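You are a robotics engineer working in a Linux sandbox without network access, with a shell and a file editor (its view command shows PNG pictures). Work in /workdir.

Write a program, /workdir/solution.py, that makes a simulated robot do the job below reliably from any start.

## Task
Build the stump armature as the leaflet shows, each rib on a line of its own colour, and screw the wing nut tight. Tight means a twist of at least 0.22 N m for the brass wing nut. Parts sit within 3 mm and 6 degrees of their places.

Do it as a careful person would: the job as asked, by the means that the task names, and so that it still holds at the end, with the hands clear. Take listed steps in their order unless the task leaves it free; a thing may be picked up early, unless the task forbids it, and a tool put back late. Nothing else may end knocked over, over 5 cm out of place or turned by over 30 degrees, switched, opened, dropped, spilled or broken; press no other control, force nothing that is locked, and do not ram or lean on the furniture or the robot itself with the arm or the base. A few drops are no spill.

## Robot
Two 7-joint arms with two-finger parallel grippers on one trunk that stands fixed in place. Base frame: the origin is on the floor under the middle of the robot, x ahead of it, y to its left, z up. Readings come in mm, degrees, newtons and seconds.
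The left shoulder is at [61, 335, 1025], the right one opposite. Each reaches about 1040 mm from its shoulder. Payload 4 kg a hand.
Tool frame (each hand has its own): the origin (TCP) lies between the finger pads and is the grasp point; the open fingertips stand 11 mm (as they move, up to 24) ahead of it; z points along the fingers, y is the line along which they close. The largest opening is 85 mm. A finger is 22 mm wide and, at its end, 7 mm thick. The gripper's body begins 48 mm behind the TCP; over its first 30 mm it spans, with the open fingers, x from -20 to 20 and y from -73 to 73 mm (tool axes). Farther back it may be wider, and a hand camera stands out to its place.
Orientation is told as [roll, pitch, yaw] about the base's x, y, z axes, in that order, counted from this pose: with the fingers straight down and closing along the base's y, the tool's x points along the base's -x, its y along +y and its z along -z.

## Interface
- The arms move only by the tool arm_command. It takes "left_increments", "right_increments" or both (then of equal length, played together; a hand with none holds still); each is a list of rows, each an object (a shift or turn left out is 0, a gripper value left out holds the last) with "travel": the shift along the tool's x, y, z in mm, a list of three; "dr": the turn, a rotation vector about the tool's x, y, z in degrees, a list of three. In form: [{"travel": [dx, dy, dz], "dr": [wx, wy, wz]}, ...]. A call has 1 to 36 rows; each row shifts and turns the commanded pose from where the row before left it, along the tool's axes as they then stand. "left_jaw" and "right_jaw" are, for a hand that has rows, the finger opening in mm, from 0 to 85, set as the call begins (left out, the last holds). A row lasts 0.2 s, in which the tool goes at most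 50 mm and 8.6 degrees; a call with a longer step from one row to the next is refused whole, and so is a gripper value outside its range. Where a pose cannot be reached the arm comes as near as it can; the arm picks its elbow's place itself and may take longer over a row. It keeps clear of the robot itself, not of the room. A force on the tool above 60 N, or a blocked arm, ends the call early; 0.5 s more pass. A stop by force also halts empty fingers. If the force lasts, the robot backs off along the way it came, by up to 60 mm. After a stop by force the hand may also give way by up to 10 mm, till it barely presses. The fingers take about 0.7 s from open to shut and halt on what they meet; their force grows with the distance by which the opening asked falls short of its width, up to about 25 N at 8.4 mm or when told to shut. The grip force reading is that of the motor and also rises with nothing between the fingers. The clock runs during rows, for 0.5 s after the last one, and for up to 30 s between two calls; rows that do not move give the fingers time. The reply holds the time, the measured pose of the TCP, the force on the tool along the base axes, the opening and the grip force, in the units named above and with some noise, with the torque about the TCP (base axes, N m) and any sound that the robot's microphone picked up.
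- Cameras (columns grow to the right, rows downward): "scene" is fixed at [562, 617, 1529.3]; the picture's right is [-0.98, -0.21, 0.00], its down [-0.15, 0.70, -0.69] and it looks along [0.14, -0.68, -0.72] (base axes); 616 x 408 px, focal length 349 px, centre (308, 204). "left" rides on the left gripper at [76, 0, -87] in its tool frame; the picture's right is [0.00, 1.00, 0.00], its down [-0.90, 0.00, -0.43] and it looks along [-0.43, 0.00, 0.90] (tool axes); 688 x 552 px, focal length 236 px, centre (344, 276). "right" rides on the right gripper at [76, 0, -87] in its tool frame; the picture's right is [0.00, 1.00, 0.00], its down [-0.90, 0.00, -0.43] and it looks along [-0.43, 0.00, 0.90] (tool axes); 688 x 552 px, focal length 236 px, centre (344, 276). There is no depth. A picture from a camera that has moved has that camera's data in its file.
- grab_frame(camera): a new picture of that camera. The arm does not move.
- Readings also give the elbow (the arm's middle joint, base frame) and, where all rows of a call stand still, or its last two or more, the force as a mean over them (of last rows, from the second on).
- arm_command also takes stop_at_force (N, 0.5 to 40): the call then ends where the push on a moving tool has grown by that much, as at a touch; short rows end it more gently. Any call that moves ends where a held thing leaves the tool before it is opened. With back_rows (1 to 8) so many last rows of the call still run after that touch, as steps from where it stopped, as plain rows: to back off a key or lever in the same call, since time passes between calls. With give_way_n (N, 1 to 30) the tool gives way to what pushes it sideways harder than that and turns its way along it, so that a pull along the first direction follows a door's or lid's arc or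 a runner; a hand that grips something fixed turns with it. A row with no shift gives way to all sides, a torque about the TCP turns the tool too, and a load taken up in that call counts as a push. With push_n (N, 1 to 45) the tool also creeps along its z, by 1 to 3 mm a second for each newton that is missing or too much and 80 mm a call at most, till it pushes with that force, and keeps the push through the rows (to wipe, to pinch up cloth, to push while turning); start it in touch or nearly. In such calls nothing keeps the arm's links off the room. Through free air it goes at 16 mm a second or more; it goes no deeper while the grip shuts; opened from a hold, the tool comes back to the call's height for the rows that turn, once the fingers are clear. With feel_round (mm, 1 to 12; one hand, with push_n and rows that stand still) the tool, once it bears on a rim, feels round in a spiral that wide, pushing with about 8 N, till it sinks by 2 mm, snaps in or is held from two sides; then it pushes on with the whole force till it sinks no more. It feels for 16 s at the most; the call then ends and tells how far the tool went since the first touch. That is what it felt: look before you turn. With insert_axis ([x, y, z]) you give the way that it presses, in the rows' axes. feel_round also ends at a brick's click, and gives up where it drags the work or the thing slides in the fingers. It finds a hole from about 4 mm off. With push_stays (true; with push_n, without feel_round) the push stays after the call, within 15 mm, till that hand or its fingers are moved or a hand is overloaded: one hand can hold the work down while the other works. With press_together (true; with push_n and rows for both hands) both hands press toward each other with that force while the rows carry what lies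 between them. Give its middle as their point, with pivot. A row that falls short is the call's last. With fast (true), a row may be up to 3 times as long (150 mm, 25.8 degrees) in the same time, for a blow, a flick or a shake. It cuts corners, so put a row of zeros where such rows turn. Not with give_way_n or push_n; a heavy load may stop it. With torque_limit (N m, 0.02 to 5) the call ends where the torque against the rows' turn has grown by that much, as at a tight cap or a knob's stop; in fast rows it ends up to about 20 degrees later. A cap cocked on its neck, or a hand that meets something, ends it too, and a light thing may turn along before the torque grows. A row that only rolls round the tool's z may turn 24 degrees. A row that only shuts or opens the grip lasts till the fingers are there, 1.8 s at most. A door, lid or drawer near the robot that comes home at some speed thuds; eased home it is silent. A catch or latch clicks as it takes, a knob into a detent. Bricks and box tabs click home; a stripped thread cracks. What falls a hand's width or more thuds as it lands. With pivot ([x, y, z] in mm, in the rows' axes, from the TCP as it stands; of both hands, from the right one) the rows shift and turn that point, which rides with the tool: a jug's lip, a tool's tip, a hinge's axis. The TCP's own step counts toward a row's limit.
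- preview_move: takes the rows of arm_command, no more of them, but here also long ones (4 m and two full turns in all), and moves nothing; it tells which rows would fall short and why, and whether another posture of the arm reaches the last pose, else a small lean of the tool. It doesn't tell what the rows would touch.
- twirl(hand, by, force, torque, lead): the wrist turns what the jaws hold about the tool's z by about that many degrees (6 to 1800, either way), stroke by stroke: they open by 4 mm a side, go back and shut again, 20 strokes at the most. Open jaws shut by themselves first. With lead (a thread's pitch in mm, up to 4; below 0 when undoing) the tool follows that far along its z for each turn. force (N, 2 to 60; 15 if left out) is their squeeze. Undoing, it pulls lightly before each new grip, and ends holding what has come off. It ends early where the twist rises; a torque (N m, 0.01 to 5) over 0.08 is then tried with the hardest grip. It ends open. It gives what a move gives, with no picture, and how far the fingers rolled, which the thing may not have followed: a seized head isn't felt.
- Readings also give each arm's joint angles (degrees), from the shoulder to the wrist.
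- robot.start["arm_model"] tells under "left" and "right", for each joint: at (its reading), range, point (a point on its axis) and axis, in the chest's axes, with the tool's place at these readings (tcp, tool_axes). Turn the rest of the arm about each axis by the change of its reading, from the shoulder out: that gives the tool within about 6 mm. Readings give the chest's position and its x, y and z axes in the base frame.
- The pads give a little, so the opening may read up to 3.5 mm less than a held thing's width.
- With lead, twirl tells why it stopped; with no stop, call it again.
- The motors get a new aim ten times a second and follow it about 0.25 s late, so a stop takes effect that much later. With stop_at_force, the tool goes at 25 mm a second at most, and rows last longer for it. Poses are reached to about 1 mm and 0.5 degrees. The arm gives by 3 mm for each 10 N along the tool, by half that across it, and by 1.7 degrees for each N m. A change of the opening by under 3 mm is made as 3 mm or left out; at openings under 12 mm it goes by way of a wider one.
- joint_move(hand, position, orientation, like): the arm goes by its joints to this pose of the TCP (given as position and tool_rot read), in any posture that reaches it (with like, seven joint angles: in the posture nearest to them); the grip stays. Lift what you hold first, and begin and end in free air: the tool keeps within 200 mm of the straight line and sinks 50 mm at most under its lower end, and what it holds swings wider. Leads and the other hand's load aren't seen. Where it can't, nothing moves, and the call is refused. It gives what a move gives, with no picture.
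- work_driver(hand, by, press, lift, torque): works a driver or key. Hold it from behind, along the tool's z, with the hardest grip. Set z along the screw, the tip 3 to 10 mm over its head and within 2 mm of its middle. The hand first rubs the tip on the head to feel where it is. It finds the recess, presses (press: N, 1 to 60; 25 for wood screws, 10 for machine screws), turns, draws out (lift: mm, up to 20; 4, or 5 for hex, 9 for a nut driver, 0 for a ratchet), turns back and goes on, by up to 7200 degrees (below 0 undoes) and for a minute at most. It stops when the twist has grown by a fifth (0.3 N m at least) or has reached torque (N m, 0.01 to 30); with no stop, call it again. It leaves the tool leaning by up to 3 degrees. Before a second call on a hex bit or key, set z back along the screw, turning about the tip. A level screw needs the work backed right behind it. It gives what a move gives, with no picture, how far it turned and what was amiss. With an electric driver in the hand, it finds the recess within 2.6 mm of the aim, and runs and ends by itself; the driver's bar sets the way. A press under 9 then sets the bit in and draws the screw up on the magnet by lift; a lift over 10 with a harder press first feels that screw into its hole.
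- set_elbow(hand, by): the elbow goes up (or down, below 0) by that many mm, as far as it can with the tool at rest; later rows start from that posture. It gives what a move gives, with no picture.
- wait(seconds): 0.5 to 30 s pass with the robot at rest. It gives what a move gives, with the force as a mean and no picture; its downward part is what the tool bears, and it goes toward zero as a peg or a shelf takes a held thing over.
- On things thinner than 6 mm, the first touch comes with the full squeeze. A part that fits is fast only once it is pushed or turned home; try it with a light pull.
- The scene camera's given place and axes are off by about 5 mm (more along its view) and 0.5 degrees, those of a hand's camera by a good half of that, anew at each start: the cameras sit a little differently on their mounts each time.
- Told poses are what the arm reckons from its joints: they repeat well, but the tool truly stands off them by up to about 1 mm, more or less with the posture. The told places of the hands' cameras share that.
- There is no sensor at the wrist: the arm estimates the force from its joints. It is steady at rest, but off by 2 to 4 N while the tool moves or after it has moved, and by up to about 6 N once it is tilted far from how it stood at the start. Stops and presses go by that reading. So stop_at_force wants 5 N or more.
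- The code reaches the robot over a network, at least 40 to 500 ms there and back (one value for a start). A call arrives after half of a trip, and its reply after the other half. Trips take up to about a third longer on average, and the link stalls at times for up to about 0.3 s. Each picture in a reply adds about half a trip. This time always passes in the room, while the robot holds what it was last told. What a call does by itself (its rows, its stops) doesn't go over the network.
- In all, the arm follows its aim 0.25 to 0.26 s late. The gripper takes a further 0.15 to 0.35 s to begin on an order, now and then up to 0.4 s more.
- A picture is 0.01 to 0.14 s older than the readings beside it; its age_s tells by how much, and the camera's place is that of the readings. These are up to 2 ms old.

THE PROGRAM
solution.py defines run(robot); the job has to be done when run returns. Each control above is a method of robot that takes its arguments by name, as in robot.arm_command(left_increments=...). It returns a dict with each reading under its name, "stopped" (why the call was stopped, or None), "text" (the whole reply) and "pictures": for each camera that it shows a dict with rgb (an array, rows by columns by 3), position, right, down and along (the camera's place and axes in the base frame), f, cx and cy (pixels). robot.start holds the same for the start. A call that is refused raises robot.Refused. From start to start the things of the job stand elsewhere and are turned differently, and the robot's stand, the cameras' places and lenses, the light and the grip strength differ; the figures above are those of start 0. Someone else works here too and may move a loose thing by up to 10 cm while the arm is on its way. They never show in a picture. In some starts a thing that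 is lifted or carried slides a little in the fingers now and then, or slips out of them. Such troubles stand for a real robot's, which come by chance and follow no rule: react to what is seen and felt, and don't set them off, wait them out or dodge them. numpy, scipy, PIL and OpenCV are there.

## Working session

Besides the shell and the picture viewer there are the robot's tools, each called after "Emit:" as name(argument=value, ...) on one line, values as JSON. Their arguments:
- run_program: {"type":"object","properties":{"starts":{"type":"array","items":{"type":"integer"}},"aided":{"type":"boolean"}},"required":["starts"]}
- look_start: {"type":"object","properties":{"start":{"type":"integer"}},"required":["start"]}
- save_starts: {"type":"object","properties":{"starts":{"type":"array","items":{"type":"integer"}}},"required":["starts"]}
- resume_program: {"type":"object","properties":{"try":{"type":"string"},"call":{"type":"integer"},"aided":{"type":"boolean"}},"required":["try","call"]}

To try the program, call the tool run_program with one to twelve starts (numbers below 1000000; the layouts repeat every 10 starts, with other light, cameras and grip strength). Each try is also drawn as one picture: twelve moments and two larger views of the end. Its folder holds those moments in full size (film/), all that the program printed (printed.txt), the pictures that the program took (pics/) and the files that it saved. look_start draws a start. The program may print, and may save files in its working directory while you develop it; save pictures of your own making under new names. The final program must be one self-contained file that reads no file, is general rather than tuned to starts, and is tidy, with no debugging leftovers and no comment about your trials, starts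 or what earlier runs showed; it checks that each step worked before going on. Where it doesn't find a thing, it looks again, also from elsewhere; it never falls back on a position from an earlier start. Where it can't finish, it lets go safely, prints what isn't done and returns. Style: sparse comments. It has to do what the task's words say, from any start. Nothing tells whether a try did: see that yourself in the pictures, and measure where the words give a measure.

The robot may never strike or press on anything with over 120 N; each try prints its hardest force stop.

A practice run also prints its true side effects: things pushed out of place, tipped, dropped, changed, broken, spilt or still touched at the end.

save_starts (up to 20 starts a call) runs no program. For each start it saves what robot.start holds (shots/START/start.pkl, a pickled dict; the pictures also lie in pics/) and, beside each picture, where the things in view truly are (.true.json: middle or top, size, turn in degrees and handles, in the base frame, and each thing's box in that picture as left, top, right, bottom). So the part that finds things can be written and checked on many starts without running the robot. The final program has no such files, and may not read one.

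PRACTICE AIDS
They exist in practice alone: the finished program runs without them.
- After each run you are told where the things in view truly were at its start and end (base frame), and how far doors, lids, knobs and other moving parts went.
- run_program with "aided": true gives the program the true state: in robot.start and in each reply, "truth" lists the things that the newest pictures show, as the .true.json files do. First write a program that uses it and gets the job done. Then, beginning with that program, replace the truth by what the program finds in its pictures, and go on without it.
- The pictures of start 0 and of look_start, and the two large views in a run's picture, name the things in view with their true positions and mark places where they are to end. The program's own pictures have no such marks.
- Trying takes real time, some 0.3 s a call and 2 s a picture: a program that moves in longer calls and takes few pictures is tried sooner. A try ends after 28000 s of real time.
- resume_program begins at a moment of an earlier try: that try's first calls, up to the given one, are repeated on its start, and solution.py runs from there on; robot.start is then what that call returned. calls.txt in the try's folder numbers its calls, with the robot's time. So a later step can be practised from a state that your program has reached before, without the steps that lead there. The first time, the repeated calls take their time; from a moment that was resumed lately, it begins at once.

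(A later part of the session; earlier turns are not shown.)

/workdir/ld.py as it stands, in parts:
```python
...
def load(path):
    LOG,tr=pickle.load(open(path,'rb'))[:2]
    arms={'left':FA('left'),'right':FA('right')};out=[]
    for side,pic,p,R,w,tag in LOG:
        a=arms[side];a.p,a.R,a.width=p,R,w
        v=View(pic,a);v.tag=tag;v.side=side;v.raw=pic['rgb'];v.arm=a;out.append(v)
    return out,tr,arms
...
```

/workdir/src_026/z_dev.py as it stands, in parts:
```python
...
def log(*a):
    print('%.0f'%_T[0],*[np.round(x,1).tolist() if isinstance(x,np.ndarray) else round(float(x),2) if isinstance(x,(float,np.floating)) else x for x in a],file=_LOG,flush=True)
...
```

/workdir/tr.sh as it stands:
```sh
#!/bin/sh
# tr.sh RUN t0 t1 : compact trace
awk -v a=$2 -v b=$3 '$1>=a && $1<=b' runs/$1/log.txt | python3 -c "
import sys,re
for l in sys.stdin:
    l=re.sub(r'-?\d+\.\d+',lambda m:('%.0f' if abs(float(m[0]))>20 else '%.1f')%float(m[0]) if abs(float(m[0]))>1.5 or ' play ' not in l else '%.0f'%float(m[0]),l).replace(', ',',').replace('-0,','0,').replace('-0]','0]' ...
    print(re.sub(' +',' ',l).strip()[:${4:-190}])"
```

Emit:
run_program(starts=[72,75,70,79,77,55], aided=true)

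```text
start 72: the program ran to its end; ended at 1393 s after 508 calls; force stops 0; side effects: none; picture: runs/033_start72/film.png
truly, at the start (base frame, mm): armature base middle [683.0, -105.0, 834.0], turned -93.0 degrees; large slotted disc middle [606.0, 95.0, 752.0], turned -86.0 degrees; spacer tube middle [836.0, 81.0, 750.0], turned -96.0 degrees; small slotted disc middle [637.0, 278.0, 752.0], turned -60.0 degrees; spacer tube middle [728.0, 255.0, 750.0], turned -90.0 degrees; small slotted disc middle [731.0, 96.0, 752.0], turned -90.0 degrees; spacer tube middle [746.0, 346.0, 750.0], turned -79.0 degrees; red root rib middle [741.0, -272.0, 811.0], turned -1.0 degrees; blue branch rib middle [735.0, -410.0, 811.0], turned -1.0 degrees; red root rib middle [740.0, -318.0, 811.0], turned -1.0 degrees; blue branch rib middle [734.0, -456.0, 811.0], turned -1.0 degrees; red root rib middle [739.0, -364.0, 811.0], turned -1.0 degrees; blue branch rib middle [732.0, -502.0, 811.0], turned -1.0 degrees; branch stub middle [634.0, -250.0, 762.0], turned -84.0 degrees; branch stub middle [560.0, -315.0, 762.0], turned -69.0 degrees; branch stub middle [563.0, -430.0, 762.0], turned -107.0 degrees
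truly, at the end (base frame, mm): armature base middle [684.0, -105.0, 834.0], turned -93.0 degrees; large slotted disc middle [684.0, -105.0, 796.0], turned -153.0 degrees; small slotted disc middle [684.0, -105.0, 884.0], turned -153.0 degrees; small slotted disc middle [683.0, -105.0, 840.0], turned -153.0 degrees; red root rib middle [631.0, -71.0, 829.0], turned 147.0 degrees; blue branch rib middle [630.0, -133.0, 829.0], turned -153.0 degrees; red root rib middle [741.0, -76.0, 829.0], turned 27.0 degrees; blue branch rib middle [687.0, -44.0, 829.0], turned 87.0 degrees; red root rib middle [680.0, -169.0, 829.0], turned -93.0 degrees; blue branch rib middle [873.0, -447.0, 744.0], turned -136.0 degrees; branch stub middle [634.0, -250.0, 762.0], turned -84.0 degrees; branch stub middle [560.0, -315.0, 762.0], turned -69.0 degrees; branch stub middle [517.0, -341.0, 749.0], turned 102.0 degrees; crown ring middle [808.0, 246.0, 754.0], turned -80.0 degrees; brass wing nut middle [634.0, -501.0, 751.0], turned -18.0 degrees; rib rack middle [735.0, -387.0, 751.0], turned -92.0 degrees
Trying again: the spacer is not where it was.
Trying again: the blue rib slipped out.
Trying again: the blue rib slipped out.
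Trying again: the blue rib slipped out.
Trying again: the blue rib is not where it was.
Stopped: a blue rib is out of reach. Not built in: 1 x cap, 1 x wing nut, 3 x stub, 1 x blue rib.

start 75: the program ran to its end; ended at 657 s after 281 calls; force stops 0; side effects: none; picture: runs/033_start75/film.png
truly, at the start (base frame, mm): armature base middle [647.0, -116.0, 834.0], turned -90.0 degrees; large slotted disc middle [577.0, 93.0, 752.0], turned -77.0 degrees; spacer tube middle [842.0, 120.0, 750.0], turned -103.0 degrees; small slotted disc middle [625.0, 244.0, 752.0], turned -65.0 degrees; spacer tube middle [732.0, 201.0, 750.0], turned -104.0 degrees; small slotted disc middle [750.0, 72.0, 752.0], turned -59.0 degrees; spacer tube middle [736.0, 317.0, 750.0], turned -84.0 degrees; red root rib middle [734.0, -302.0, 811.0], turned -1.0 degrees; blue branch rib middle [728.0, -440.0, 811.0], turned -1.0 degrees; red root rib middle [733.0, -348.0, 811.0], turned -1.0 degrees; blue branch rib middle [727.0, -486.0, 811.0], turned -1.0 degrees; red root rib middle [732.0, -394.0, 811.0], turned -1.0 degrees; blue branch rib middle [726.0, -532.0, 811.0], turned -1.0 degrees; branch stub middle [556.0, -296.0, 762.0], turned -76.0 degrees; branch stub middle [635.0, -316.0, 762.0], turned -79.0 degrees; branch stub middle [535.0, -385.0, 762.0], turned -125.0 degrees
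truly, at the end (base frame, mm): armature base middle [647.0, -116.0, 834.0], turned -90.0 degrees; large slotted disc middle [647.0, -116.0, 796.0], turned -150.0 degrees; small slotted disc middle [647.0, -116.0, 884.0], turned -150.0 degrees; small slotted disc middle [647.0, -116.0, 840.0], turned -90.0 degrees; red root rib middle [592.0, -85.0, 829.0], turned 150.0 degrees; blue branch rib middle [728.0, -440.0, 811.0], turned -1.0 degrees; red root rib middle [702.0, -84.0, 829.0], turned 30.0 degrees; blue branch rib middle [727.0, -486.0, 811.0], turned -1.0 degrees; red root rib middle [575.0, -559.0, 805.0], turned -115.0 degrees; blue branch rib middle [726.0, -532.0, 811.0], turned -1.0 degrees; branch stub middle [556.0, -296.0, 762.0], turned -76.0 degrees; branch stub middle [635.0, -316.0, 762.0], turned -79.0 degrees; branch stub middle [535.0, -385.0, 762.0], turned -125.0 degrees; crown ring middle [834.0, 267.0, 754.0], turned -62.0 degrees; brass wing nut middle [624.0, -445.0, 751.0], turned -14.0 degrees; rib rack middle [729.0, -417.0, 751.0], turned -91.0 degrees
Trying again: the red rib slipped out.
Trying again: the red rib slipped out.
Trying again: the arm met something on its way.
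Trying again: the arm met something on its way.
Trying again: the arm met something on its way.
Trying again: the arm met something on its way.
Trying again: the arm met something on its way.
Trying again: the arm met something on its way.
Trying again: the arm met something on its way.
Trying again: the arm met something on its way.
Trying again: the arm met something on its way.
Stopped: a step kept going wrong. Not built in: 1 x cap, 1 x wing nut, 3 x stub, 1 x red rib, 3 x blue rib.

start 70: the program ran to its end; ended at 1207 s after 506 calls; force stops 9, the hardest at 91 N; side effects: none; picture: runs/033_start70/film.png
truly, at the start (base frame, mm): armature base middle [673.0, -114.0, 834.0], turned -81.0 degrees; large slotted disc middle [610.0, 103.0, 752.0], turned -88.0 degrees; spacer tube middle [706.0, 210.0, 750.0], turned -76.0 degrees; small slotted disc middle [607.0, 262.0, 752.0], turned -55.0 degrees; spacer tube middle [719.0, 265.0, 750.0], turned -106.0 degrees; small slotted disc middle [780.0, 89.0, 752.0], turned -32.0 degrees; spacer tube middle [667.0, 358.0, 750.0], turned -82.0 degrees; red root rib middle [754.0, -302.0, 811.0], turned -1.0 degrees; blue branch rib middle [749.0, -440.0, 811.0], turned -1.0 degrees; red root rib middle [753.0, -348.0, 811.0], turned -1.0 degrees; blue branch rib middle [749.0, -486.0, 811.0], turned -1.0 degrees; red root rib middle [753.0, -394.0, 811.0], turned -1.0 degrees; blue branch rib middle [748.0, -532.0, 811.0], turned -1.0 degrees; branch stub middle [601.0, -273.0, 762.0], turned -105.0 degrees; branch stub middle [608.0, -363.0, 762.0], turned -89.0 degrees; branch stub middle [608.0, -412.0, 762.0], turned -96.0 degrees
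truly, at the end (base frame, mm): armature base middle [673.0, -125.0, 834.0], turned -87.0 degrees; large slotted disc middle [673.0, -125.0, 796.0], turned -148.0 degrees; small slotted disc middle [673.0, -125.0, 884.0], turned -148.0 degrees; small slotted disc middle [673.0, -125.0, 840.0], turned -88.0 degrees; red root rib middle [618.0, -96.0, 829.0], turned 153.0 degrees; blue branch rib middle [671.0, -65.0, 829.0], turned 93.0 degrees; red root rib middle [730.0, -90.0, 829.0], turned 31.0 degrees; blue branch rib middle [623.0, -157.0, 829.0], turned -146.0 degrees; red root rib middle [676.0, -188.0, 829.0], turned -87.0 degrees; blue branch rib middle [716.0, -133.0, 949.0], turned -30.0 degrees; branch stub middle [601.0, -273.0, 762.0], turned -105.0 degrees; branch stub middle [608.0, -363.0, 762.0], turned -89.0 degrees; branch stub middle [608.0, -412.0, 762.0], turned -96.0 degrees; crown ring middle [835.0, 236.0, 754.0], turned -95.0 degrees; brass wing nut middle [547.0, -370.0, 751.0], turned -17.0 degrees; rib rack middle [750.0, -417.0, 751.0], turned -91.0 degrees
Trying again: the red rib slipped out.
Trying again: the rack is not where it was.
Trying again: the blue rib slipped out.
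Trying again: the blue rib is not where it was.
Trying again: the blue rib is not in its place.
Trying again: a rib did not go into its slots.
Trying again: the arm met something on its way.
Trying again: the arm met something on its way.
Trying again: the arm met something on its way.
Trying again: the arm met something on its way.
Trying again: the arm met something on its way.
Trying again: the arm met something on its way.
Trying again: the arm met something on its way.
Trying again: the arm met something on its way.
Stopped: a step kept going wrong. Not built in: 1 x cap, 1 x wing nut, 3 x stub, 1 x blue rib.

start 79: the program ran to its end; ended at 2235 s after 780 calls; force stops 0; side effects: none; picture: runs/033_start79/film.png
truly, at the start (base frame, mm): armature base middle [646.0, -99.0, 834.0], turned -85.0 degrees; large slotted disc middle [623.0, 102.0, 752.0], turned -93.0 degrees; spacer tube middle [731.0, 199.0, 750.0], turned -71.0 degrees; small slotted disc middle [601.0, 272.0, 752.0], turned -108.0 degrees; spacer tube middle [745.0, 247.0, 750.0], turned -76.0 degrees; small slotted disc middle [771.0, 106.0, 752.0], turned -65.0 degrees; spacer tube middle [750.0, 294.0, 750.0], turned -93.0 degrees; red root rib middle [760.0, -298.0, 811.0], turned 1.0 degrees; blue branch rib middle [759.0, -436.0, 811.0], turned 1.0 degrees; red root rib middle [761.0, -344.0, 811.0], turned 1.0 degrees; blue branch rib middle [759.0, -482.0, 811.0], turned 1.0 degrees; red root rib middle [761.0, -390.0, 811.0], turned 1.0 degrees; blue branch rib middle [760.0, -528.0, 811.0], turned 1.0 degrees; branch stub middle [540.0, -263.0, 762.0], turned -86.0 degrees; branch stub middle [639.0, -318.0, 762.0], turned -90.0 degrees; branch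 stub middle [631.0, -427.0, 762.0], turned -89.0 degrees
truly, at the end (base frame, mm): armature base middle [646.0, -99.0, 834.0], turned -85.0 degrees; large slotted disc middle [646.0, -99.0, 796.0], turned -144.0 degrees; small slotted disc middle [647.0, -99.0, 884.0], turned 156.0 degrees; small slotted disc middle [647.0, -99.0, 840.0], turned -144.0 degrees; red root rib middle [589.0, -74.0, 829.0], turned 156.0 degrees; blue branch rib middle [640.0, -40.0, 829.0], turned 96.0 degrees; red root rib middle [653.0, -162.0, 829.0], turned -84.0 degrees; blue branch rib middle [597.0, -135.0, 829.0], turned -144.0 degrees; red root rib middle [698.0, -62.0, 829.0], turned 36.0 degrees; blue branch rib middle [702.0, -123.0, 829.0], turned -24.0 degrees; branch stub middle [540.0, -263.0, 762.0], turned -86.0 degrees; branch stub middle [639.0, -319.0, 762.0], turned -90.0 degrees; branch stub middle [631.0, -427.0, 762.0], turned -89.0 degrees; crown ring middle [646.0, -99.0, 903.0], turned -135.0 degrees; brass wing nut middle [548.0, -419.0, 748.0], turned 90.0 degrees; vent pin middle [651.0, 545.0, 779.0], turned -90.0 degrees
Trying again: the small disc slipped out.
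Trying again: the red rib slipped out.
Trying again: the red rib is not where it was.
Trying again: the rack is not where it was.
Trying again: the blue rib slipped out.
Trying again: the blue rib slipped out.
Trying again: the arm met something on its way.
Trying again: the cap slipped out.
Trying again: the wing nut slipped out.
Trying again: the wing nut slipped out.
Stopped: a fallen wing nut could not be stood up. Not built in: 1 x wing nut, 3 x stub.

start 77: the program ran to its end; ended at 1776 s after 696 calls; force stops 0; side effects: none; picture: runs/033_start77/film.png
truly, at the start (base frame, mm): armature base middle [661.0, -98.0, 834.0], turned -90.0 degrees; large slotted disc middle [618.0, 97.0, 752.0], turned -92.0 degrees; spacer tube middle [717.0, 202.0, 750.0], turned -108.0 degrees; small slotted disc middle [628.0, 275.0, 752.0], turned -71.0 degrees; spacer tube middle [723.0, 263.0, 750.0], turned -87.0 degrees; small slotted disc middle [804.0, 101.0, 752.0], turned -63.0 degrees; spacer tube middle [745.0, 336.0, 750.0], turned -103.0 degrees; red root rib middle [748.0, -303.0, 811.0], turned -4.0 degrees; blue branch rib middle [735.0, -440.0, 811.0], turned -4.0 degrees; red root rib middle [744.0, -349.0, 811.0], turned -4.0 degrees; blue branch rib middle [732.0, -486.0, 811.0], turned -4.0 degrees; red root rib middle [741.0, -395.0, 811.0], turned -4.0 degrees; blue branch rib middle [728.0, -532.0, 811.0], turned -4.0 degrees; branch stub middle [520.0, -269.0, 762.0], turned -118.0 degrees; branch stub middle [692.0, -238.0, 762.0], turned -92.0 degrees; branch stub middle [565.0, -383.0, 762.0], turned -91.0 degrees
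truly, at the end (base frame, mm): armature base middle [661.0, -98.0, 834.0], turned -90.0 degrees; large slotted disc middle [661.0, -98.0, 796.0], turned -155.0 degrees; small slotted disc middle [661.0, -98.0, 884.0], turned -156.0 degrees; small slotted disc middle [661.0, -98.0, 840.0], turned -95.0 degrees; red root rib middle [609.0, -62.0, 829.0], turned 146.0 degrees; blue branch rib middle [666.0, -38.0, 829.0], turned 87.0 degrees; red root rib middle [719.0, -70.0, 829.0], turned 27.0 degrees; blue branch rib middle [607.0, -124.0, 829.0], turned -153.0 degrees; red root rib middle [656.0, -161.0, 829.0], turned -93.0 degrees; blue branch rib middle [710.0, -132.0, 829.0], turned -35.0 degrees; branch stub middle [574.0, -141.0, 843.0], turned 12.0 degrees; branch stub middle [668.0, -1.0, 843.0], turned -150.0 degrees; branch stub middle [741.0, -154.0, 843.0], turned -150.0 degrees; crown ring middle [662.0, -98.0, 903.0], turned 136.0 degrees; brass wing nut middle [661.0, -98.0, 929.0], turned -45.0 degrees; vent pin middle [651.0, 545.0, 779.0], turned -90.0 degrees
Trying again: the spacer slipped out.
Trying again: the red rib slipped out.
Trying again: the rack is not where it was.
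Trying again: the stub is not where it was.
Trying again: the stub was not gripped.
Trying again: the stub slipped out.
Trying again: the stub slipped out.

start 55: the program ran to its end; ended at 876 s after 400 calls; force stops 0; side effects: none; picture: runs/033_start55/film.png
truly, at the start (base frame, mm): armature base middle [647.0, -116.0, 834.0], turned -90.0 degrees; large slotted disc middle [577.0, 93.0, 752.0], turned -77.0 degrees; spacer tube middle [842.0, 120.0, 750.0], turned -103.0 degrees; small slotted disc middle [625.0, 244.0, 752.0], turned -65.0 degrees; spacer tube middle [732.0, 201.0, 750.0], turned -104.0 degrees; small slotted disc middle [750.0, 72.0, 752.0], turned -59.0 degrees; spacer tube middle [736.0, 317.0, 750.0], turned -84.0 degrees; red root rib middle [734.0, -302.0, 811.0], turned -1.0 degrees; blue branch rib middle [728.0, -440.0, 811.0], turned -1.0 degrees; red root rib middle [733.0, -348.0, 811.0], turned -1.0 degrees; blue branch rib middle [727.0, -486.0, 811.0], turned -1.0 degrees; red root rib middle [732.0, -394.0, 811.0], turned -1.0 degrees; blue branch rib middle [726.0, -532.0, 811.0], turned -1.0 degrees; branch stub middle [556.0, -296.0, 762.0], turned -76.0 degrees; branch stub middle [635.0, -316.0, 762.0], turned -79.0 degrees; branch stub middle [535.0, -385.0, 762.0], turned -125.0 degrees
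truly, at the end (base frame, mm): armature base middle [647.0, -116.0, 834.0], turned -90.0 degrees; large slotted disc middle [647.0, -116.0, 796.0], turned -148.0 degrees; small slotted disc middle [646.0, -116.0, 884.0], turned -148.0 degrees; small slotted disc middle [647.0, -116.0, 840.0], turned -88.0 degrees; red root rib middle [591.0, -86.0, 829.0], turned 152.0 degrees; blue branch rib middle [645.0, -56.0, 829.0], turned 92.0 degrees; red root rib middle [700.0, -83.0, 829.0], turned 31.0 degrees; blue branch rib middle [595.0, -147.0, 829.0], turned -148.0 degrees; red root rib middle [648.0, -179.0, 829.0], turned -89.0 degrees; blue branch rib middle [795.0, -309.0, 762.0], turned 179.0 degrees; branch stub middle [556.0, -296.0, 762.0], turned -76.0 degrees; branch stub middle [635.0, -316.0, 762.0], turned -79.0 degrees; branch stub middle [535.0, -385.0, 762.0], turned -125.0 degrees; crown ring middle [834.0, 267.0, 754.0], turned -62.0 degrees; brass wing nut middle [624.0, -445.0, 751.0], turned -14.0 degrees; rib rack middle [729.0, -416.0, 751.0], turned -91.0 degrees
Trying again: the spacer slipped out.
Trying again: the red rib slipped out.
Trying again: the blue rib slipped out.
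Trying again: the blue rib slipped out.
Stopped: a blue rib is out of reach. Not built in: 1 x cap, 1 x wing nut, 3 x stub, 1 x blue rib.
```

```bash
cd /workdir; cat > lg.sh <<'E'
#!/bin/sh
# lg.sh RUN : the events of a run
grep -E 'STEP|DROP|AGAIN|HUNTED|stand up|^[0-9]+ (down|drag|draw|slid)|REFUSED|Error|Failed|60 N|blocked|over the limit' runs/$1/log.txt | awk '/REFUSED/{if(r)next;r=1}!/REFUSED/{r=0}/STEP/{s=$0;next}{if(s)print s;s="";print}' | sed 's/\.[0-9]*\([],)]\)/\1/g; s/err.* F / F /; s/, /,/g' | cut -c1-${2:-170}
E
for s in 75 70; do echo == $s; ./lg.sh 033_start$s 210 | tail -34 | head -22; done
```

```text
== 75
360 AGAIN the red rib slipped out
394 HUNTED red rib [775,-252,759] 99.46 truth [(775,-252,760)]
400 stand up red rib [775,-252,759] 99.46 cost 74.39 [778,-223,765] [0,-0,-1] [0,0,0] to [637,-516,744] 156.03 90.0
439 down [0,-0,7]
452 stand up red rib [575,-560,744] 90.0 cost 5.75 [581,-587,762] [0,0,-1] [-0,-0,-0] to [576,-376,740] -5.05 0.0
478 REFUSED [596,-397,978] [-17,36,-3,70,-13,76,-76] [-43,61,-17,63,-48,98,126] it found no way there; nothing moved
500 down [-0,-0,1]
549 STEP 11
565 DROP red rib 4 [675,-293,810]
566 AGAIN the red rib slipped out
599 HUNTED red rib [751,-275,764] 104.27 truth [(751,-274,765)]
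606 stand up red rib [751,-275,764] 104.27 cost 44.36 [752,-238,766] [-0,-0,-1] [0,0,-0] to [590,-524,740] -113.97 0.0
641 down [0,0,-0]
644    r play [524,-519,905]  F [1,-3,-4] T 0.02 w 66.9 [-62,100,-45,140,36,-111,71]  stopped in row 3 (right hand): the arm was blocked (upper arm on something  
644 AGAIN the arm met something on its way
646    r play [541,-521,1060]  F [0,-2,-5] T -0.25 w 66.9 [-65,99,-59,145,30,-107,83]  stopped in row 2 (right hand): the arm was blocked (upper arm on something  
646 AGAIN the arm met something on its way
647    r play [546,-516,1060]  F [1,-3,-3] T -0.07 w 66.9 [-65,99,-62,145,29,-106,86]  stopped in row 2 (right hand): the arm was blocked (upper arm on something  
647 AGAIN the arm met something on its way
648    r play [549,-516,1060]  F [1,-2,-3] T -0.24 w 66.9 [-66,99,-64,145,29,-104,89]  stopped in row 1 (right hand): the arm was blocked (upper arm on something  
648 AGAIN the arm met something on its way
649    r play [552,-514,1060]  F [0,-2,-4] T 0.0 w 66.9 [-66,99,-66,145,29,-104,91]  stopped in row 1 (right hand): the arm was blocked (upper arm on something  
== 70
376 slid 20.92
444 STEP 11
466 slid 17.12
518 DROP fake rack shift [59,-7,0]
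518 STEP 12
525 AGAIN the rack is not where it was
575 STEP 13
592 DROP blue rib 5 [695,-344,809]
593 AGAIN the blue rib slipped out
619 HUNTED blue rib [851,-470,797] 166.69 truth [(852,-470,798)]
626 stand up blue rib [851,-470,797] 166.69 cost 93.76 [847,-468,869] [0,-0,-0] [-0,0,-0] to [514,-515,740] 157.91 90.0
650 REFUSED [508,-513,913] [-2,32,-5,141,128,57,7] [-51,22,-38,135,142,23,-139] it found no way there; nothing moved
670 down [-0,0,2]
678 stand up blue rib [575,-540,776] 90.0 cost 3.93 [596,-548,787] [-0,0,-1] [0,-0,-0] to [625,-515,740] 75.47 0.0
728    r play [637,-470,818]  F [-0,0,-0] T 0.02 w 8.9 [18,79,18,45,46,95,-129] {'stop_at_force': 5} stopped in row 15 (right hand): the arm was blocked (hand on something outs 
732 down [16,1,5]
754 AGAIN the blue rib is not where it was
802 HUNTED blue rib [581,-447,744] 90.02 truth [(582,-447,744)]
807 stand up blue rib [581,-447,744] 90.02 cost 13.44 [543,-446,764] [0,-0,-0] [-0,0,-0] to [553,-530,740] -53.97 0.0
848 down [1,0,1]
904 STEP 14
1007 AGAIN the blue rib is not in its place
```

```bash
cd /workdir; ./tr.sh 033_start75 606 645 175 | grep -v spot; echo; ./tr.sh 033_start70 680 735 175 | grep -v spot
```

```text
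606 r play [520,-370,1000] err [-1,0,0] 0 F [1,0,-2.6] T -0 w 85 [-6,10,0,108,-3,42,8]
606 stand up red rib [751,-275,764] 104 cost 44 [752,-239,767] [-0.0,-0.3,-1.0] [0.5,0.8,-0.3] to [591,-524,740] -114 0.0
610 r play [752,-239,975] err [0,0,1] 0 F [0,-2.2,0] T -0 w 58 [14,56,-4,33,20,86,43]
618 r play [752,-239,812] err [0,0,-1] 0 F [0,-1.7,-1] T -0 w 58 [14,77,-3,16,19,93,46] {'stop_at_force': 12}
618 close [0.6,-0.0,-0.1] 0.9
619 r play [750,-237,797] err [0,1,0] 0 F [0,-1,0] T -0 w 58 [14,76,-3,20,19,90,44]
621 r play [753,-239,767] err 0 0 F [-1,0,0] T 0 w 58 [14,79,-3,19,19,88,44] {'stop_at_force': 8}
623 r play [753,-239,767] err 0 0 F [-1,0,0] T 0 w 48 [14,79,-3,19,19,88,44]
623 unhook [12.5,22,0.0] 12.0 9.3
626 r play [765,-217,770] err [-3.9,-5.2,0] 0 F [0,0,-1.6] T -0 w 48 [15,86,-2,2,17,97,46]
630 r play [570,-540,986] err [-1,-2.2,0] 0 F [0,0,-1.6] T -0 w 48 [-13,40,3,62,13,84,42]
636 r play [570,-540,986] err [-1,0,0] 0 F [2.1,-4.4,-4.6] T 0 w 48 [-62,77,-62,143,8,-104,62]
638 r play [570,-540,861] err [1,1,-1] 0 F [1,-2.5,-2.8] T -0 w 48 [-60,94,-44,135,28,-108,61]
641 r play [570,-540,826] err [0,0,9.8] 0 F [1.8,-3.1,-1.9] T 0 w 48 [-59,96,-42,132,31,-108,60] {'stop_at_force': 5} STOP 14 F changed by as much as
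641 down [0.7,0.1,-0.1]
643 r play [570,-540,836] err 0 0 F [1.7,-3.3,-2.4] T 0 w 67 [-59,96,-42,132,31,-108,60]
644 r play [525,-519,906] err [16.9,-2.0,-42] [-1,0,1] F [1.7,-3.7,-4.0] T 0 w 67 [-62,100,-45,140,36,-111,71] STOP 3 the arm was blocked (upper arm on something
644 AGAIN the arm met something on its way

682 r play [596,-549,975] err [0,-1,0] 0 F 0 T 0 w 22 [-33,60,-49,33,-142,-110,166]
696 r jump [596,-549,975] err [-0.0,-0.1,0.4] [0.1,-0.3,0.1] F [-0.4,-0.5,-1.4] T 0.0 w 22 [-22,55,2,34,-1,106,1]
703 r play [596,-549,832] err [-1,0,-1] 0 F [1,0,0] T 0 w 22 [-22,60,2,50,-1,85,1] {'stop_at_force': 12}
703 close [-0.1,-1.5,-0.0] 0.8
705 r play [596,-550,817] err 0 0 F [1,0,-1] T 0 w 22 [-22,60,2,51,-1,83,1]
707 r play [596,-550,787] err [0,0,-1] 0 F 0 T 0 w 22 [-22,63,0,52,0,80,1] {'stop_at_force': 8}
709 r play [596,-550,787] err 0 0 F [1,0,0] T 0 w 8.9 [-22,63,0,52,0,80,1]
709 unhook [0.0,0.0,0.0] 0.0 0.0
713 r play [638,-470,978] err [0,1,-1] 0 F [0,0,-1] T 0 w 8.9 [-14,55,-1,33,1,104,0]
722 r jump [638,-470,978] err [-0.5,-0.2,0.3] [0.1,0.0,0.1] F [0.5,0.4,-1.3] T -0.2 w 8.9 [20,67,19,50,49,100,-118]
724 r play [638,-470,853] err 0 0 F [0,0,-1] T -0 w 8.9 [19,78,17,48,47,96,-127]
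728 r play [638,-470,818] err [11.9,1,25] [1,-3.2,0] F [-1,1,0] T 0 w 8.9 [18,79,18,45,46,95,-129] {'stop_at_force': 5} STOP 15 the arm was blocked (hand on something outs
732 r play [638,-470,818] err [7.9,0,17.3] [0,-2.2,0] F [-1,0,1] T 0 w 8.9 [19,79,18,48,46,93,-132] {'stop_at_force': 7}
732 down [16.5,1.6,5.6]
733 r play [638,-470,818] err [6.8,0,16.7] [1,-2.0,0] F [0,0,1] T 0 w 27 [19,79,18,48,45,93,-132]
735 r play [649,-424,903] err [-1,0,-1] 0 F [-1,1,-1] T -0 w 27 [22,75,19,43,45,101,-124]
735 fetch blue rib [626,-515,740] 75 -23
```

```bash
cd /workdir; ./tr.sh 033_start70 904 1215 150 | grep -E 'slid|deck|placed|AGAIN|pinned|HUNT|STOP|fetch|down|sight' | head -70
```

```text
904 sight [672,-113,764] [0.6,2.6,0.2] 2.5 0.8
904 placed blue rib [-0.2,-0.6,0.0] [-0.2,0.5,-0.9] 0.9 tint 1.0
904 fetch blue rib [712,-532,746] -0.5 29
922 sight [672,-113,764] [0.1,0.6,-0.2] -0.0 0.7
930 r play [761,-155,863] err [1,-1,12.3] 0 F [-1.8,-1,1] T -0 w 8.9 [22,60,16,41,-6,70,-39] {'stop_at_force': 6} STOP 21 F changed by as much as
936 r play [725,-138,876] err [2.1,-1,0] 0 F [2.1,0,-1.9] T -0 w 8.9 [26,55,16,52,-5,65,-41] {'stop_at_force': 7} STOP 8 F changed by as much as
936 deck 0.7 in [24,-0.1,0.4]
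944 sight [672,-113,764] [0.1,-0.5,0.1] -0.3 0.8
944 placed blue rib [-1.2,0.6,0.0] [0.5,0.6,1.2] 0.8 tint 1.0
955 deck 0.3 in [24,0.3,0.1]
962 sight [672,-113,764] [-0.1,-0.2,0.2] -2.9 0.8
962 placed blue rib [-1.3,1.3,0.0] [-0.1,0.4,1.9] 0.8 tint 1.0
974 deck 0.3 in [24,1.4,0.1]
982 sight [671,-114,764] [-0.9,-1.4,0.1] -4.6 0.8
982 placed blue rib [-0.9,2.3,0.0] [-0.5,0.3,2.1] 0.6 tint 1.0
993 deck 0.3 in [24,0.7,0.2]
1000 sight [670,-115,764] [-1.6,-1.9,0.3] -5.5 0.8
1000 placed blue rib [-0.4,-0.3,0.0] [0.2,0.0,0.5] 0.2 tint 0.0
1004 sight [670,-115,764] [0.0,-0.6,-0.0] -0.2 0.8
1004 placed blue rib [0.3,-0.3,0.0] [0.1,-0.2,-0.2] 0.5 tint 0.0
1007 sight [670,-115,764] [0.1,0.5,0.0] 0.0 0.8
1007 placed blue rib [0.4,2.0,0.0] [-0.5,-0.4,0.4] 0.4 tint 0.8
1007 AGAIN the blue rib is not in its place
1015 pinned blue rib [709,-146,816] 6.5 0.7
1015 pinned blue rib [710,-146,817] 6.5 0.7
1015 pinned blue rib [722,-162,816] 174 0.7
1015 pinned blue rib [722,-143,830] 0.0 0.9
1015 pinned blue rib [616,-167,791] 148 0.5
1053 pinned blue rib [721,-143,830] 0.0 0.8
1065 pinned blue rib [743,-134,794] 122 0.6
1065 pinned blue rib [718,-134,852] 177 0.7
1065 pinned blue rib [722,-144,830] 0.0 1.0
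1065 pinned blue rib [596,-186,796] 164 0.6
1092 pinned blue rib [722,-143,830] 0.0 0.9
1092 HUNTED blue rib [722,-143,830] 0.0 truth [(723,-144,829)]
1092 fetch blue rib [691,-124,764] -32 -36
1108 sight [672,-120,764] [1.5,-4.9,-0.4] -7.4 0.5
1115 r play [757,-160,865] err [0,0,13.6] 0 F [0,1,0] T -0 w 8.9 [22,60,17,42,-7,71,-41] {'stop_at_force': 6} STOP 21 F changed by as much as
1120 r play [723,-143,879] err [22,-12.4,1] [0,-1,0] F [2.4,0,-2.7] T -0 w 8.9 [24,57,17,48,-6,67,-42] {'stop_at_force': 7} STOP 2 F changed by as muc
1120 deck 3.0 in [48,0.2,3.3]
1122 sight [670,-115,764] [0.3,-0.6,-0.3] -0.3 0.5
1130 r play [757,-162,864] err [0,0,15.3] 0 F 0 T -0 w 8.9 [22,60,16,41,-6,72,-41] {'stop_at_force': 6} STOP 20 F changed by as much as
1135 r play [723,-143,881] err [22,-11.7,-1] [0,-1,0] F [1,-1,-1.8] T -0 w 8.9 [24,57,17,47,-6,68,-43] {'stop_at_force': 7} STOP 2 F changed by as muc
1135 deck 4.8 in [47,-0.1,3.6]
1136 sight [670,-116,764] [-0.7,-1.6,-0.3] -0.4 0.5
1144 r play [757,-161,864] err [0,0,15.2] 0 F [0,-1,1] T 0 w 8.9 [22,60,16,41,-6,72,-41] {'stop_at_force': 6} STOP 20 F changed by as much as
1149 r play [723,-143,880] err [21,-12.3,0] [0,-1,0] F [1,-1,1] T -0 w 8.9 [24,57,17,47,-5,68,-43] {'stop_at_force': 7} STOP 2 F changed by as much as
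1149 deck 3.8 in [47,-0.7,3.7]
1151 sight [673,-126,764] [2.6,-11.7,-0.3] 3.6 0.6
1158 r play [763,-167,864] err [0,-1,16.2] 0 F [1,0,0] T -0 w 8.9 [21,60,15,41,-6,71,-37] {'stop_at_force': 6} STOP 20 F changed by as much as
1162 r play [727,-151,881] err [15.0,-7.9,-1] 0 F [1,0,-1] T -0 w 8.9 [23,56,15,49,-5,66,-39] {'stop_at_force': 7} STOP 4 F changed by as much as
1162 deck 5.0 in [39,-1.1,4.0]
1164 AGAIN a rib did not go into its slots
1168 r play [725,-146,901] err [10.9,-4.6,68] [1,-2.5,0] F [-1,-1,4.1] T -0 w 8.9 [24,51,16,43,-4,76,-45] STOP 4 F passed its limit at 71
1168 AGAIN the arm met something on its way
1171 r play [725,-146,901] err [6.9,-2.4,73] [2.6,0,1] F [0,-1,-2.3] T -0 w 9.2 [22,52,14,40,-5,79,-44] STOP 4 F passed its limit at 75
1171 AGAIN the arm met something on its way
1175 r play [725,-146,901] err [5.9,0,78] [3.6,0,1] F [1,1,2.3] T -0 w 9.2 [22,52,14,38,-6,81,-44] STOP 4 F passed its limit at 80
1175 AGAIN the arm met something on its way
1178 r play [725,-146,901] err [7.0,1.9,75] [3.8,-1,1] F [-1,0,5.3] T 0 w 8.9 [22,51,13,41,-5,78,-44] STOP 4 F passed its limit at 89
1178 AGAIN the arm met something on its way
1182 r play [725,-146,901] err [11.3,-1,75] [3.5,-1,0] F [5.7,-1,2.1] T -0 w 8.9 [22,52,13,39,-5,79,-45] STOP 4 F passed its limit at 91
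1182 AGAIN the arm met something on its way
1187 r play [725,-146,901] err [9.1,0,75] [3.4,-1.6,0] F [-1,-1,2.4] T -0 w 8.9 [18,51,0,41,6,78,-50] STOP 4 F passed its limit at 75
1187 AGAIN the arm met something on its way
1191 r play [725,-146,901] err [5.7,3.1,75] [3.0,-1,0] F [-1,0,3.5] T -0 w 8.9 [18,51,1,40,6,79,-50] STOP 4 F passed its limit at 69
1191 AGAIN the arm met something on its way
1194 r play [725,-146,901] err [6.2,2.8,75] [3.1,-1,0] F [-1.9,0,3.0] T -0 w 8.9 [19,51,1,40,5,78,-50] STOP 4 F passed its limit at 79
1194 AGAIN the arm met something on its way
1198 r play [725,-146,901] err [7.7,1.8,75] [2.9,-1.8,0] F [-1.6,-1,4.2] T -0 w 8.9 [19,51,2,41,5,77,-50] STOP 4 F passed its limit at 77
```

```bash
cd /workdir; ls runs/033_start77; for s in 70 77; do echo == $s; grep -E 'square|STEP|placed (red|blue)|twist|slid|deck' runs/033_start$s/log.txt | awk '/STEP/{printf "\n%s S%s:",$1,$3} /square/{printf " sq(%s,%s)",$3,$4} /twist/{printf " tw(%s,%s)",$3,$5} /slid/{printf " slid"} /deck/{printf " in%s%s",$5,$6}'; echo; done; for r in runs/022_*; do echo $r $(grep square $r/log.txt | awk '{printf "%s ",$4}'); done
```

```text
calls.txt
film
film.png
fits0.jpg
fits1.jpg
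fits2.jpg
fits3.jpg
fits4.jpg
log.txt
pics
printed.txt
solution.py
states.pkl
truths.pkl
views.pkl
== 70

16 S0:
27 S1:
51 S2:
51 S3:
98 S4:
141 S5:
179 S6:
215 S7:
251 S8:
292 S9: slid in[26.7,-0.7, sq(-0.0,0.11)
405 S10: in[24.2,0.6, sq(0.04,-0.07)
444 S11: slid in[35.9,0.6, in[35.7,0.2, in[25.3,0.6, sq(0.32,-0.74)
518 S12: in[24.8,0.4, sq(-0.41,-0.19)
575 S13: in[20.9,-0.2, sq(0.04,-0.14)
904 S14: in[23.9,-0.1, sq(-1.88,1.73) in[24.2,0.3, sq(-0.9,2.57) in[24.4,1.4, sq(-0.08,2.49) in[24.1,0.7, in[48.4,0.2, in[47.0,-0.1, in[47.2,-0.7, in[39.1,-1.1,
== 77

17 S0:
28 S1:
52 S2:
52 S3:
98 S4:
137 S5:
211 S6:
244 S7:
281 S8:
317 S9: in[24.2,-0.8, sq(0.0,0.09)
374 S10: in[25.8,1.4, sq(0.04,0.08)
409 S11: in[23.8,-0.1, sq(0.2,-0.24)
518 S12: in[24.9,0.3, sq(0.33,-0.68)
570 S13: in[23.0,-0.0, sq(-0.43,-0.21)
614 S14: in[43.6,-0.7, in[42.9,-1.4, in[24.7,0.9, sq(-0.65,0.35)
679 S15:
720 S16:
773 S17: tw(0.05,-1.41) tw(0.13,-1.68) tw(0.24,-1.99) tw(0.1,-1.94) tw(0.2,-1.45) tw(0.31,-1.76) tw(0.25,-2.0) tw(0.1,-1.65) tw(0.38,-2.24) tw(0.48,-2.46)
1044 S18:
1276 S19:
1517 S20:
runs/022_start50 -0.12 0.48 0.54 0.42 0.28 0.19
runs/022_start51 -1.18 0.09 0.65 0.26 0.41 1.19
runs/022_start52 -0.44 -2.21 -0.56 -0.35 -0.97 -0.59 -1.5
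runs/022_start53 0.13 -0.4 -0.58 -0.52 -0.46 -0.64
runs/022_start54
runs/022_start55 -0.25 0.77 0.95 0.6 0.74 1.18
runs/022_start56 0.13 -0.24 -0.4 -0.33 -0.44 -0.07
runs/022_start57 -0.28 -0.73 -0.39 -0.58 -0.41 1.17 1.07
runs/022_start58 0.14 0.32 0.32 -0.54 -0.06 -0.34
runs/022_start59 0.31 0.79 -0.82 -0.02 0.02 -0.07
```

```bash
cd /workdir; for r in runs/019* runs/022_* runs/023* runs/025* runs/026_start74 runs/033_start77; do echo $r $(awk '/ twist /{tw=tw " " $3 "/" $5; p=1; o=""} p&&/placed (red|blue)/{gsub(/[\[\],]/,""); o=o " " $6 "/" $10} /STEP/{p=0} END{print tw, "|", o}' $r/log.txt); done | grep -v '|$'; ./tr.sh 033_start77 773 1044 130 | grep -E 'STOP|sight|twist|placed' | head -40
```

```text
runs/019_start30 0.17/-0.15 0.08/-0.15 -0.03/-0.15 -0.01/-0.15 0.07/0.04 0.08/-0.16 0.08/-0.18 0.22/-0.21 0.21/-0.21 0.05/-0.11 0.31/-0.2 0.48/-0.37 | -0.6/-0.5 0.2/0.3 -0.6/0.7 -0.4/0.3 -0.3/1.3 0.1/0.5
runs/019_start33 0.21/-0.18 0.33/-0.32 0.4/-0.44 | -0.2/0.3 0.2/-0.7 -0.3/0.4 -0.3/0.4 -0.4/1.3 -0.5/0.6
runs/022_start50 0.01/0.01 0.21/-0.02 0.15/-0.04 -0.02/-0.03 0.29/0.04 0.29/-0.18 0.54/-0.37 | -0.4/0.2 -0.1/0.3 -0.2/0.8 -0.5/0.5 -0.6/1.0 -0.2/1.2
runs/022_start51 0.05/0.05 0.22/-0.12 0.17/-0.19 0.16/-0.24 -0.09/-0.24 0.28/-0.35 0.5/-0.52 | 0.1/0.0 0.6/-0.5 -0.2/0.1 -0.5/0.3 -1.7/-0.4 0.1/0.7
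runs/022_start52 -0.13/0.32 -0.15/0.37 -0.05/0.35 -0.12/0.32 0.35/0.02 0.41/-0.09 | -0.2/-0.0 -0.2/0.1 0.2/-0.4 -0.0/0.3 -0.1/0.2 -0.2/1.1
runs/022_start53 0.13/-0.01 0.18/0.05 0.28/-0.17 0.22/-0.21 0.28/-0.39 0.38/-0.61 0.28/-0.73 0.23/-0.89 0.07/-0.81 0.27/-0.74 0.39/-0.93 0.4/-1.4 | 0.0/-0.4 -1.0/-1.6 0.2/-0.3 -0.5/0.0 -0.1/0.7 -0.7/1.5
runs/022_start55 0.07/-0.0 0.06/0.08 0.03/-0.04 0.19/-0.09 0.24/-0.14 0.25/-0.22 0.16/-0.19 0.15/-0.27 0.03/-0.19 0.24/-0.28 0.29/-0.41 0.48/-0.56 | -0.1/-0.3 -0.0/0.3 0.1/-0.1 -0.3/0.0 0.4/0.7 -0.3/1.2
runs/022_start56 0.23/0.39 0.18/0.33 0.09/0.3 0.2/0.17 0.26/0.0 0.46/-0.2 | -0.3/-0.0 0.3/1.5 -0.0/0.5 -0.4/0.7 -0.3/-0.1 -0.2/-0.5
runs/022_start57 0.24/-0.01 0.35/-0.09 0.54/-0.28 | 0.0/-0.5 0.0/1.1 0.2/-0.4 0.0/-0.3 0.0/0.5 -0.2/0.2
runs/022_start58 0.21/-0.09 0.29/-0.27 0.15/-0.32 0.06/-0.47 0.51/-0.59 0.73/-0.92 | -0.1/0.3 0.3/1.8 -0.0/0.0 -0.2/0.4 -0.4/0.2 -0.4/0.9
runs/022_start59 -0.03/0.13 -0.01/0.2 0.13/0.23 0.11/0.24 0.1/0.22 0.0/0.2 0.09/0.16 0.4/-0.04 0.54/-0.03 | -0.2/0.1 0.1/1.5 -0.3/0.8 -0.2/-0.1 -0.3/0.1 -0.1/1.0
runs/023_start65 0.18/-0.09 0.25/-0.28 0.52/-0.38 | -0.2/0.4 1.3/1.8 -0.0/-0.1 -0.2/1.0 -0.2/0.4 -0.3/0.9
runs/023_start67 0.1/-0.34 0.22/-0.52 0.31/-0.66 0.48/-0.81 | -0.2/0.6 -0.1/-0.3 -0.3/0.4 -0.1/0.7 -0.3/0.8 -0.3/0.7
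runs/025_start71 0.04/-0.13 0.15/-0.21 0.1/-0.14 -0.01/-0.17 0.1/-0.29 0.27/-0.45 0.4/-0.57 0.45/-0.76 | -0.5/0.5 0.2/-1.5 -0.3/1.3 -0.6/0.7 -0.7/1.0 -0.2/1.4
runs/025_start72 0.11/0.0 0.1/0.0 0.07/-3.3 0.27/-2.68 0.06/-2.76 0.43/-2.56 0.66/-2.8 | 1.0/-1.0 -0.2/0.3 0.5/-0.3 0.2/0.4 -0.5/0.1 -0.9/2.1
runs/025_start73 -0.02/-0.06 -0.07/0.21 0.22/0.07 0.22/0.02 0.21/-0.04 0.18/-0.2 0.01/-0.26 0.3/-0.4 0.46/-0.52 | -0.0/0.1 -0.1/-0.3 -0.0/-0.1 0.5/0.0 0.0/0.4 -0.1/1.4
runs/025_start76 0.2/-0.03 0.29/-0.2 0.29/-0.3 0.55/-0.55 | -0.4/0.7 -0.5/1.3 -0.2/1.4 -0.4/0.8 -0.4/0.4 -0.4/0.5
runs/025_start78 0.12/0.27 -0.05/0.12 0.01/0.22 0.13/0.07 0.07/0.11 0.29/-0.17 0.33/-0.24 0.59/-0.48 | -0.0/0.3 -0.1/0.9 -0.0/0.3 0.2/0.6 -0.4/0.4 -0.3/0.8
runs/026_start74 0.01/0.12 -0.03/0.19 -0.01/0.18 0.07/-0.09 0.17/-0.01 0.43/-0.08 0.59/-0.19 | -0.5/0.2 -0.3/2.1 -0.0/-0.4 -0.1/-0.0 -0.4/2.1 -0.1/1.7
runs/033_start77 0.05/-1.41 0.13/-1.68 0.24/-1.99 0.1/-1.94 0.2/-1.45 0.31/-1.76 0.25/-2.0 0.1/-1.65 0.38/-2.24 0.48/-2.46 | -0.2/1.0 -0.3/0.4 -0.2/0.4 0.2/0.6 -0.5/0.8 -0.6/1.6
935 r play [662,-101,945] err [-1,-1,-2.8] [0,0,143] F [2.2,-1,-1] T 0 w 16.8 [4,61,-60,43,49,93,44] {'torque_limit': 0} STOP 10 t
941 sight [663,-98,764] [1.5,0.4,-0.1] -1.4 0.7
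941 twist 0.1 0.1 -1.4
948 r play [661,-101,942] err [-1.6,1,0] [0,0,117] F [1,0,-2] T -0 w 16.5 [5,60,-54,44,45,91,19] {'torque_limit': 0} STOP 7 the to
954 sight [663,-99,764] [0.0,-0.8,-0.1] -0.3 0.7
954 twist 0.1 0.1 -1.7
964 sight [662,-99,764] [-0.5,-0.1,-0.1] -0.3 0.7
964 twist 0.2 0.1 -2.0
974 sight [662,-99,764] [0.0,-0.1,-0.1] 0.1 0.7
974 twist 0.1 0.1 -1.9
985 sight [662,-99,764] [-0.6,-0.1,0.3] 0.5 0.7
985 twist 0.2 0.1 -1.4
995 sight [662,-100,764] [0.2,-0.3,0.0] -0.3 0.7
995 twist 0.3 0.1 -1.8
1002 sight [662,-100,764] [0.0,0.1,0.0] -0.2 0.7
1002 twist 0.2 0.1 -2.0
1010 sight [662,-100,764] [-0.1,0.1,0.1] 0.3 0.7
1010 twist 0.1 0.1 -1.6
1016 r play [659,-100,942] err [2.3,2.7,0] [0,0,5.8] F [1,-2.0,0] T 0 w 16.8 [9,56,-37,43,30,87,-87] {'torque_limit': 0} STOP 8 th
1023 sight [661,-99,764] [-0.8,0.1,-0.2] -0.6 0.8
1023 twist 0.4 0.1 -2.2
1030 sight [661,-99,764] [-0.2,0.1,-0.0] -0.2 0.8
1030 twist 0.5 0.1 -2.5
1032 placed wing nut [-0.1,-0.2,-0.1] [0.0,0.0,3.3] 0.8 tint 0.9
1044 sight [661,-99,764] [0.6,-0.0,0.2] 0.2 0.7
1044 placed red rib [0.0,-0.2,0.0] [0.2,-0.0,1.0] 0.8 tint 1.0
1044 placed red rib [0.3,-0.3,0.0] [0.1,0.1,0.4] 0.8 tint 0.8
1044 placed red rib [0.0,-0.2,0.0] [0.2,0.1,0.4] 0.7 tint 1.0
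1044 placed blue rib [-0.1,0.2,0.0] [0.2,0.0,0.6] 0.8 tint 1.0
1044 placed blue rib [-0.0,-0.5,0.0] [0.0,0.0,0.8] 0.8 tint 1.0
1044 placed blue rib [-0.1,-0.6,0.0] [0.3,-0.0,1.6] 0.7 tint 0.9
```

```bash
cd /workdir; cat > t45.py <<'E'
import pickle,sys,numpy as np
run=sys.argv[1];TR=pickle.load(open(f'runs/{run}/truths.pkl','rb'))[1:];V=pickle.load(open(f'runs/{run}/views.pkl','rb'))
last=None
for T,v in zip(TR,V):
    b=[t for t in T if 'armature' in t['name']]
    if not b or v[6]<float(sys.argv[2]) or v[6]>float(sys.argv[3]): continue
    b=b[0];w=lambda a:int((a+30)%60-30)
    o=(b['centre'][:2],b['yaw'],[w(t['yaw']-b['yaw']) for t in T if 'disc' in t['name']],[(w(t['yaw']-b['yaw']),round(np.hypot(*(np.array(t['centre'][:2])-b['centre'][:2])))) for t in T if 'rib' in t['name'] and t['centre'][2]>820 and 'rack' not in t['name']])
    if o!=last: print(int(v[6]),*o)
    last=o
E
python3 t45.py 033_start77 560 1100; ./tr.sh 033_start77 745 960 175 | grep -v -E 'spot|sight' | awk 'NR<22 || /STOP|err \[-?[2-9]/' | head -50
```

```text
569 [661.0, -98.0] -90.0 [0, 0, 0] [(0, 64), (1, 60), (0, 64), (0, 63)]
587 [661.0, -98.0] -90.0 [0, 0, 0] [(0, 64), (1, 60), (0, 64), (0, 99), (0, 63)]
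614 [661.0, -98.0] -90.0 [1, 1, 1] [(0, 64), (1, 60), (0, 64), (0, 60), (0, 63)]
631 [661.0, -98.0] -90.0 [1, 1, 1] [(0, 64), (1, 60), (0, 64), (0, 60), (0, 63), (0, 99)]
644 [661.0, -98.0] -90.0 [0, 0, 0] [(0, 64), (0, 61), (1, 64), (0, 60), (0, 63), (0, 99)]
657 [661.0, -98.0] -90.0 [-1, -1, -1] [(-1, 64), (0, 61), (0, 64), (-1, 60), (-1, 63), (3, 99)]
678 [661.0, -98.0] -90.0 [-3, -3, -3] [(-2, 64), (-1, 61), (-1, 64), (-1, 60), (-1, 63), (-1, 59)]
941 [661.0, -98.0] -90.0 [-4, -5, -4] [(-3, 64), (-2, 61), (-2, 65), (-2, 60), (-2, 63), (-2, 60)]
953 [661.0, -98.0] -90.0 [-4, -6, -4] [(-3, 63), (-2, 61), (-2, 65), (-2, 60), (-2, 63), (-2, 60)]
963 [661.0, -98.0] -90.0 [-4, -6, -5] [(-3, 63), (-2, 61), (-2, 65), (-2, 60), (-2, 63), (-2, 60)]
985 [661.0, -98.0] -90.0 [-4, -6, -5] [(-3, 63), (-3, 61), (-2, 65), (-3, 60), (-2, 63), (-2, 60)]
995 [661.0, -98.0] -90.0 [-4, -6, -5] [(-3, 63), (-3, 60), (-3, 64), (-3, 60), (-3, 63), (-3, 60)]
1029 [661.0, -98.0] -90.0 [-5, -6, -5] [(-4, 63), (-4, 60), (-3, 64), (-3, 60), (-3, 63), (-3, 60)]
748 r play [563,-342,825] err [0,0,-1] 0 F [2,0,-1] T 0 w 55 [-2,40,-2,92,2,47,82] {'stop_at_force': 12}
750 r play [564,-342,795] err 0 0 F [1,-1,0] T 0 w 55 [-2,43,-2,93,1,44,80]
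752 r play [564,-342,765] err 0 0 F [1,0,0] T 0 w 55 [-3,46,-2,94,2,40,80] {'stop_at_force': 8}
754 r play [564,-342,765] err 0 0 F [1,0,0] T 0 w 40 [-3,46,-2,94,2,40,80]
757 r play [660,-259,974] err [0,0,-1] 0 F [2.0,-1,-2.2] T 0 w 40 [1,45,-13,54,9,82,109]
757 held wing nut [-0.4,-0.1,-1.3] [-0.0,1.4,0.0] 0.8 [133,128,76,76]
760 r play [661,-98,975] err [-1,0,0] 0 F [1,-3.4,0] T 0 w 40 [18,52,-12,39,11,89,96]
760 held wing nut [-0.1,0.0,-0.1] [0.1,0.3,0.1] 0.8 [132,129,62,58]
762 r play [661,-98,960] err [0,-1,0] 0 F [0,0,1] T 0 w 40 [18,52,-12,41,11,87,96]
762 r play [661,-98,960] err [1,1,0] 0 F [0,1,0] T 0 w 40 [18,52,-12,42,11,87,95]
764 r play [661,-98,960] err 0 0 F [0,-1,0] T 0 w 40 [18,53,-12,40,11,88,96]
766 r play [661,-98,942] err [0,0,7.8] 0 F [1.8,-1,0] T 0 w 40 [18,53,-12,42,11,86,95] {'stop_at_force': 5} STOP 9 F changed by as much as
766 nut down [0.1,-0.3,160]
770 r play [661,-98,950] err [-1.8,2.9,-1] 0 F [1,2.8,-2.1] T 0 w 40 [29,52,21,43,-15,87,-74]
772 r play [661,-98,960] err [-1.8,2.8,-10.6] 0 F [1,1,-1.8] T 0 w 40 [29,52,21,43,-15,86,-74] {'stop_at_force': 6} STOP 4 F changed by as much as
773 r play [660,-96,949] err [1,-3.0,0] 0 F [0,0,-1] T 0 w 56 [29,52,21,43,-15,86,-74]
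773 STEP 17
776 r play [661,-99,952] err [1,-2.4,-1] 0 F [1,-1,-1.7] T -0 w 56 [21,52,2,43,-2,85,11]
778 r play [662,-101,952] err [-1,3.1,1] 0 F [-3.6,3.3,1] T 0 w 17.9 [22,52,3,43,-2,86,8]
780 r play [662,-101,952] err [-1,3.1,1] 0 F [-3.1,2.8,2] T 0 w 17.9 [22,52,3,43,-3,85,5]
782 r play [662,-101,952] err [-1,3.1,1] 0 F [-3.1,1,1] T 0 w 17.9 [22,52,4,43,-3,86,3]
809 r play [662,-101,951] err [-3.5,6.5,-1] [1,0,0] F [-3.3,8.2,0] T 0 w 17.9 [17,52,-13,43,9,86,-84] {'torque_limit': 0}
821 r play [662,-101,950] err [-2.6,5.4,-1] 0 F [-2.6,5.0,0] T 0 w 16.8 [13,54,-27,42,21,87,-89] {'torque_limit': 0}
834 r play [662,-101,950] err [-3.2,6.3,-1] [1,0,0] F [-2.7,6.2,0] T -0 w 16.8 [12,54,-28,43,22,87,-90] {'torque_limit': 0}
846 r play [662,-101,949] err [-3.1,6.3,-1.6] 0 F [-2.3,5.6,-1] T 0 w 16.5 [12,55,-30,43,24,87,-90] {'torque_limit': 0}
859 r play [662,-101,948] err [-3.2,6.2,-2.0] 0 F [-1.9,4.9,0] T 0 w 16.5 [11,55,-32,43,25,87,-91] {'torque_limit': 0}
874 r play [662,-101,948] err [-2.9,6.0,-1.8] 0 F [-2.3,5.4,0] T 0 w 16.5 [11,55,-32,43,25,87,-91] {'torque_limit': 0}
887 r play [662,-101,947] err [-2.8,5.8,-2.5] 0 F [-2.5,6.7,-2] T -0 w 16.5 [10,55,-34,43,27,87,-92] {'torque_limit': 0}
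899 r play [662,-101,947] err [-2.9,6.1,-3.2] [1,0,0] F [-4.1,6.2,-1] T -0 w 16.5 [10,56,-35,43,28,87,-92] {'torque_limit': 0}
912 r play [662,-101,946] err [-2.7,5.9,-3.3] 0 F [-1,6.1,-1] T 0 w 16.5 [10,56,-37,43,30,87,-93] {'torque_limit': 0}
925 r play [662,-101,946] err [-2.5,5.8,-3.6] 0 F [-2.8,7.5,-1] T 0 w 16.5 [9,56,-38,43,30,88,-93] {'torque_limit': 0}
935 r play [662,-101,945] err [-1,-1,-2.8] [0,0,143] F [2.2,-1,-1] T 0 w 16.8 [4,61,-60,43,49,93,44] {'torque_limit': 0} STOP 10 the torque grew by the amount asked; the co
948 r play [661,-101,942] err [-1.6,1,0] [0,0,117] F [1,0,-2] T -0 w 16.5 [5,60,-54,44,45,91,19] {'torque_limit': 0} STOP 7 the torque grew by the amount asked; the com
```

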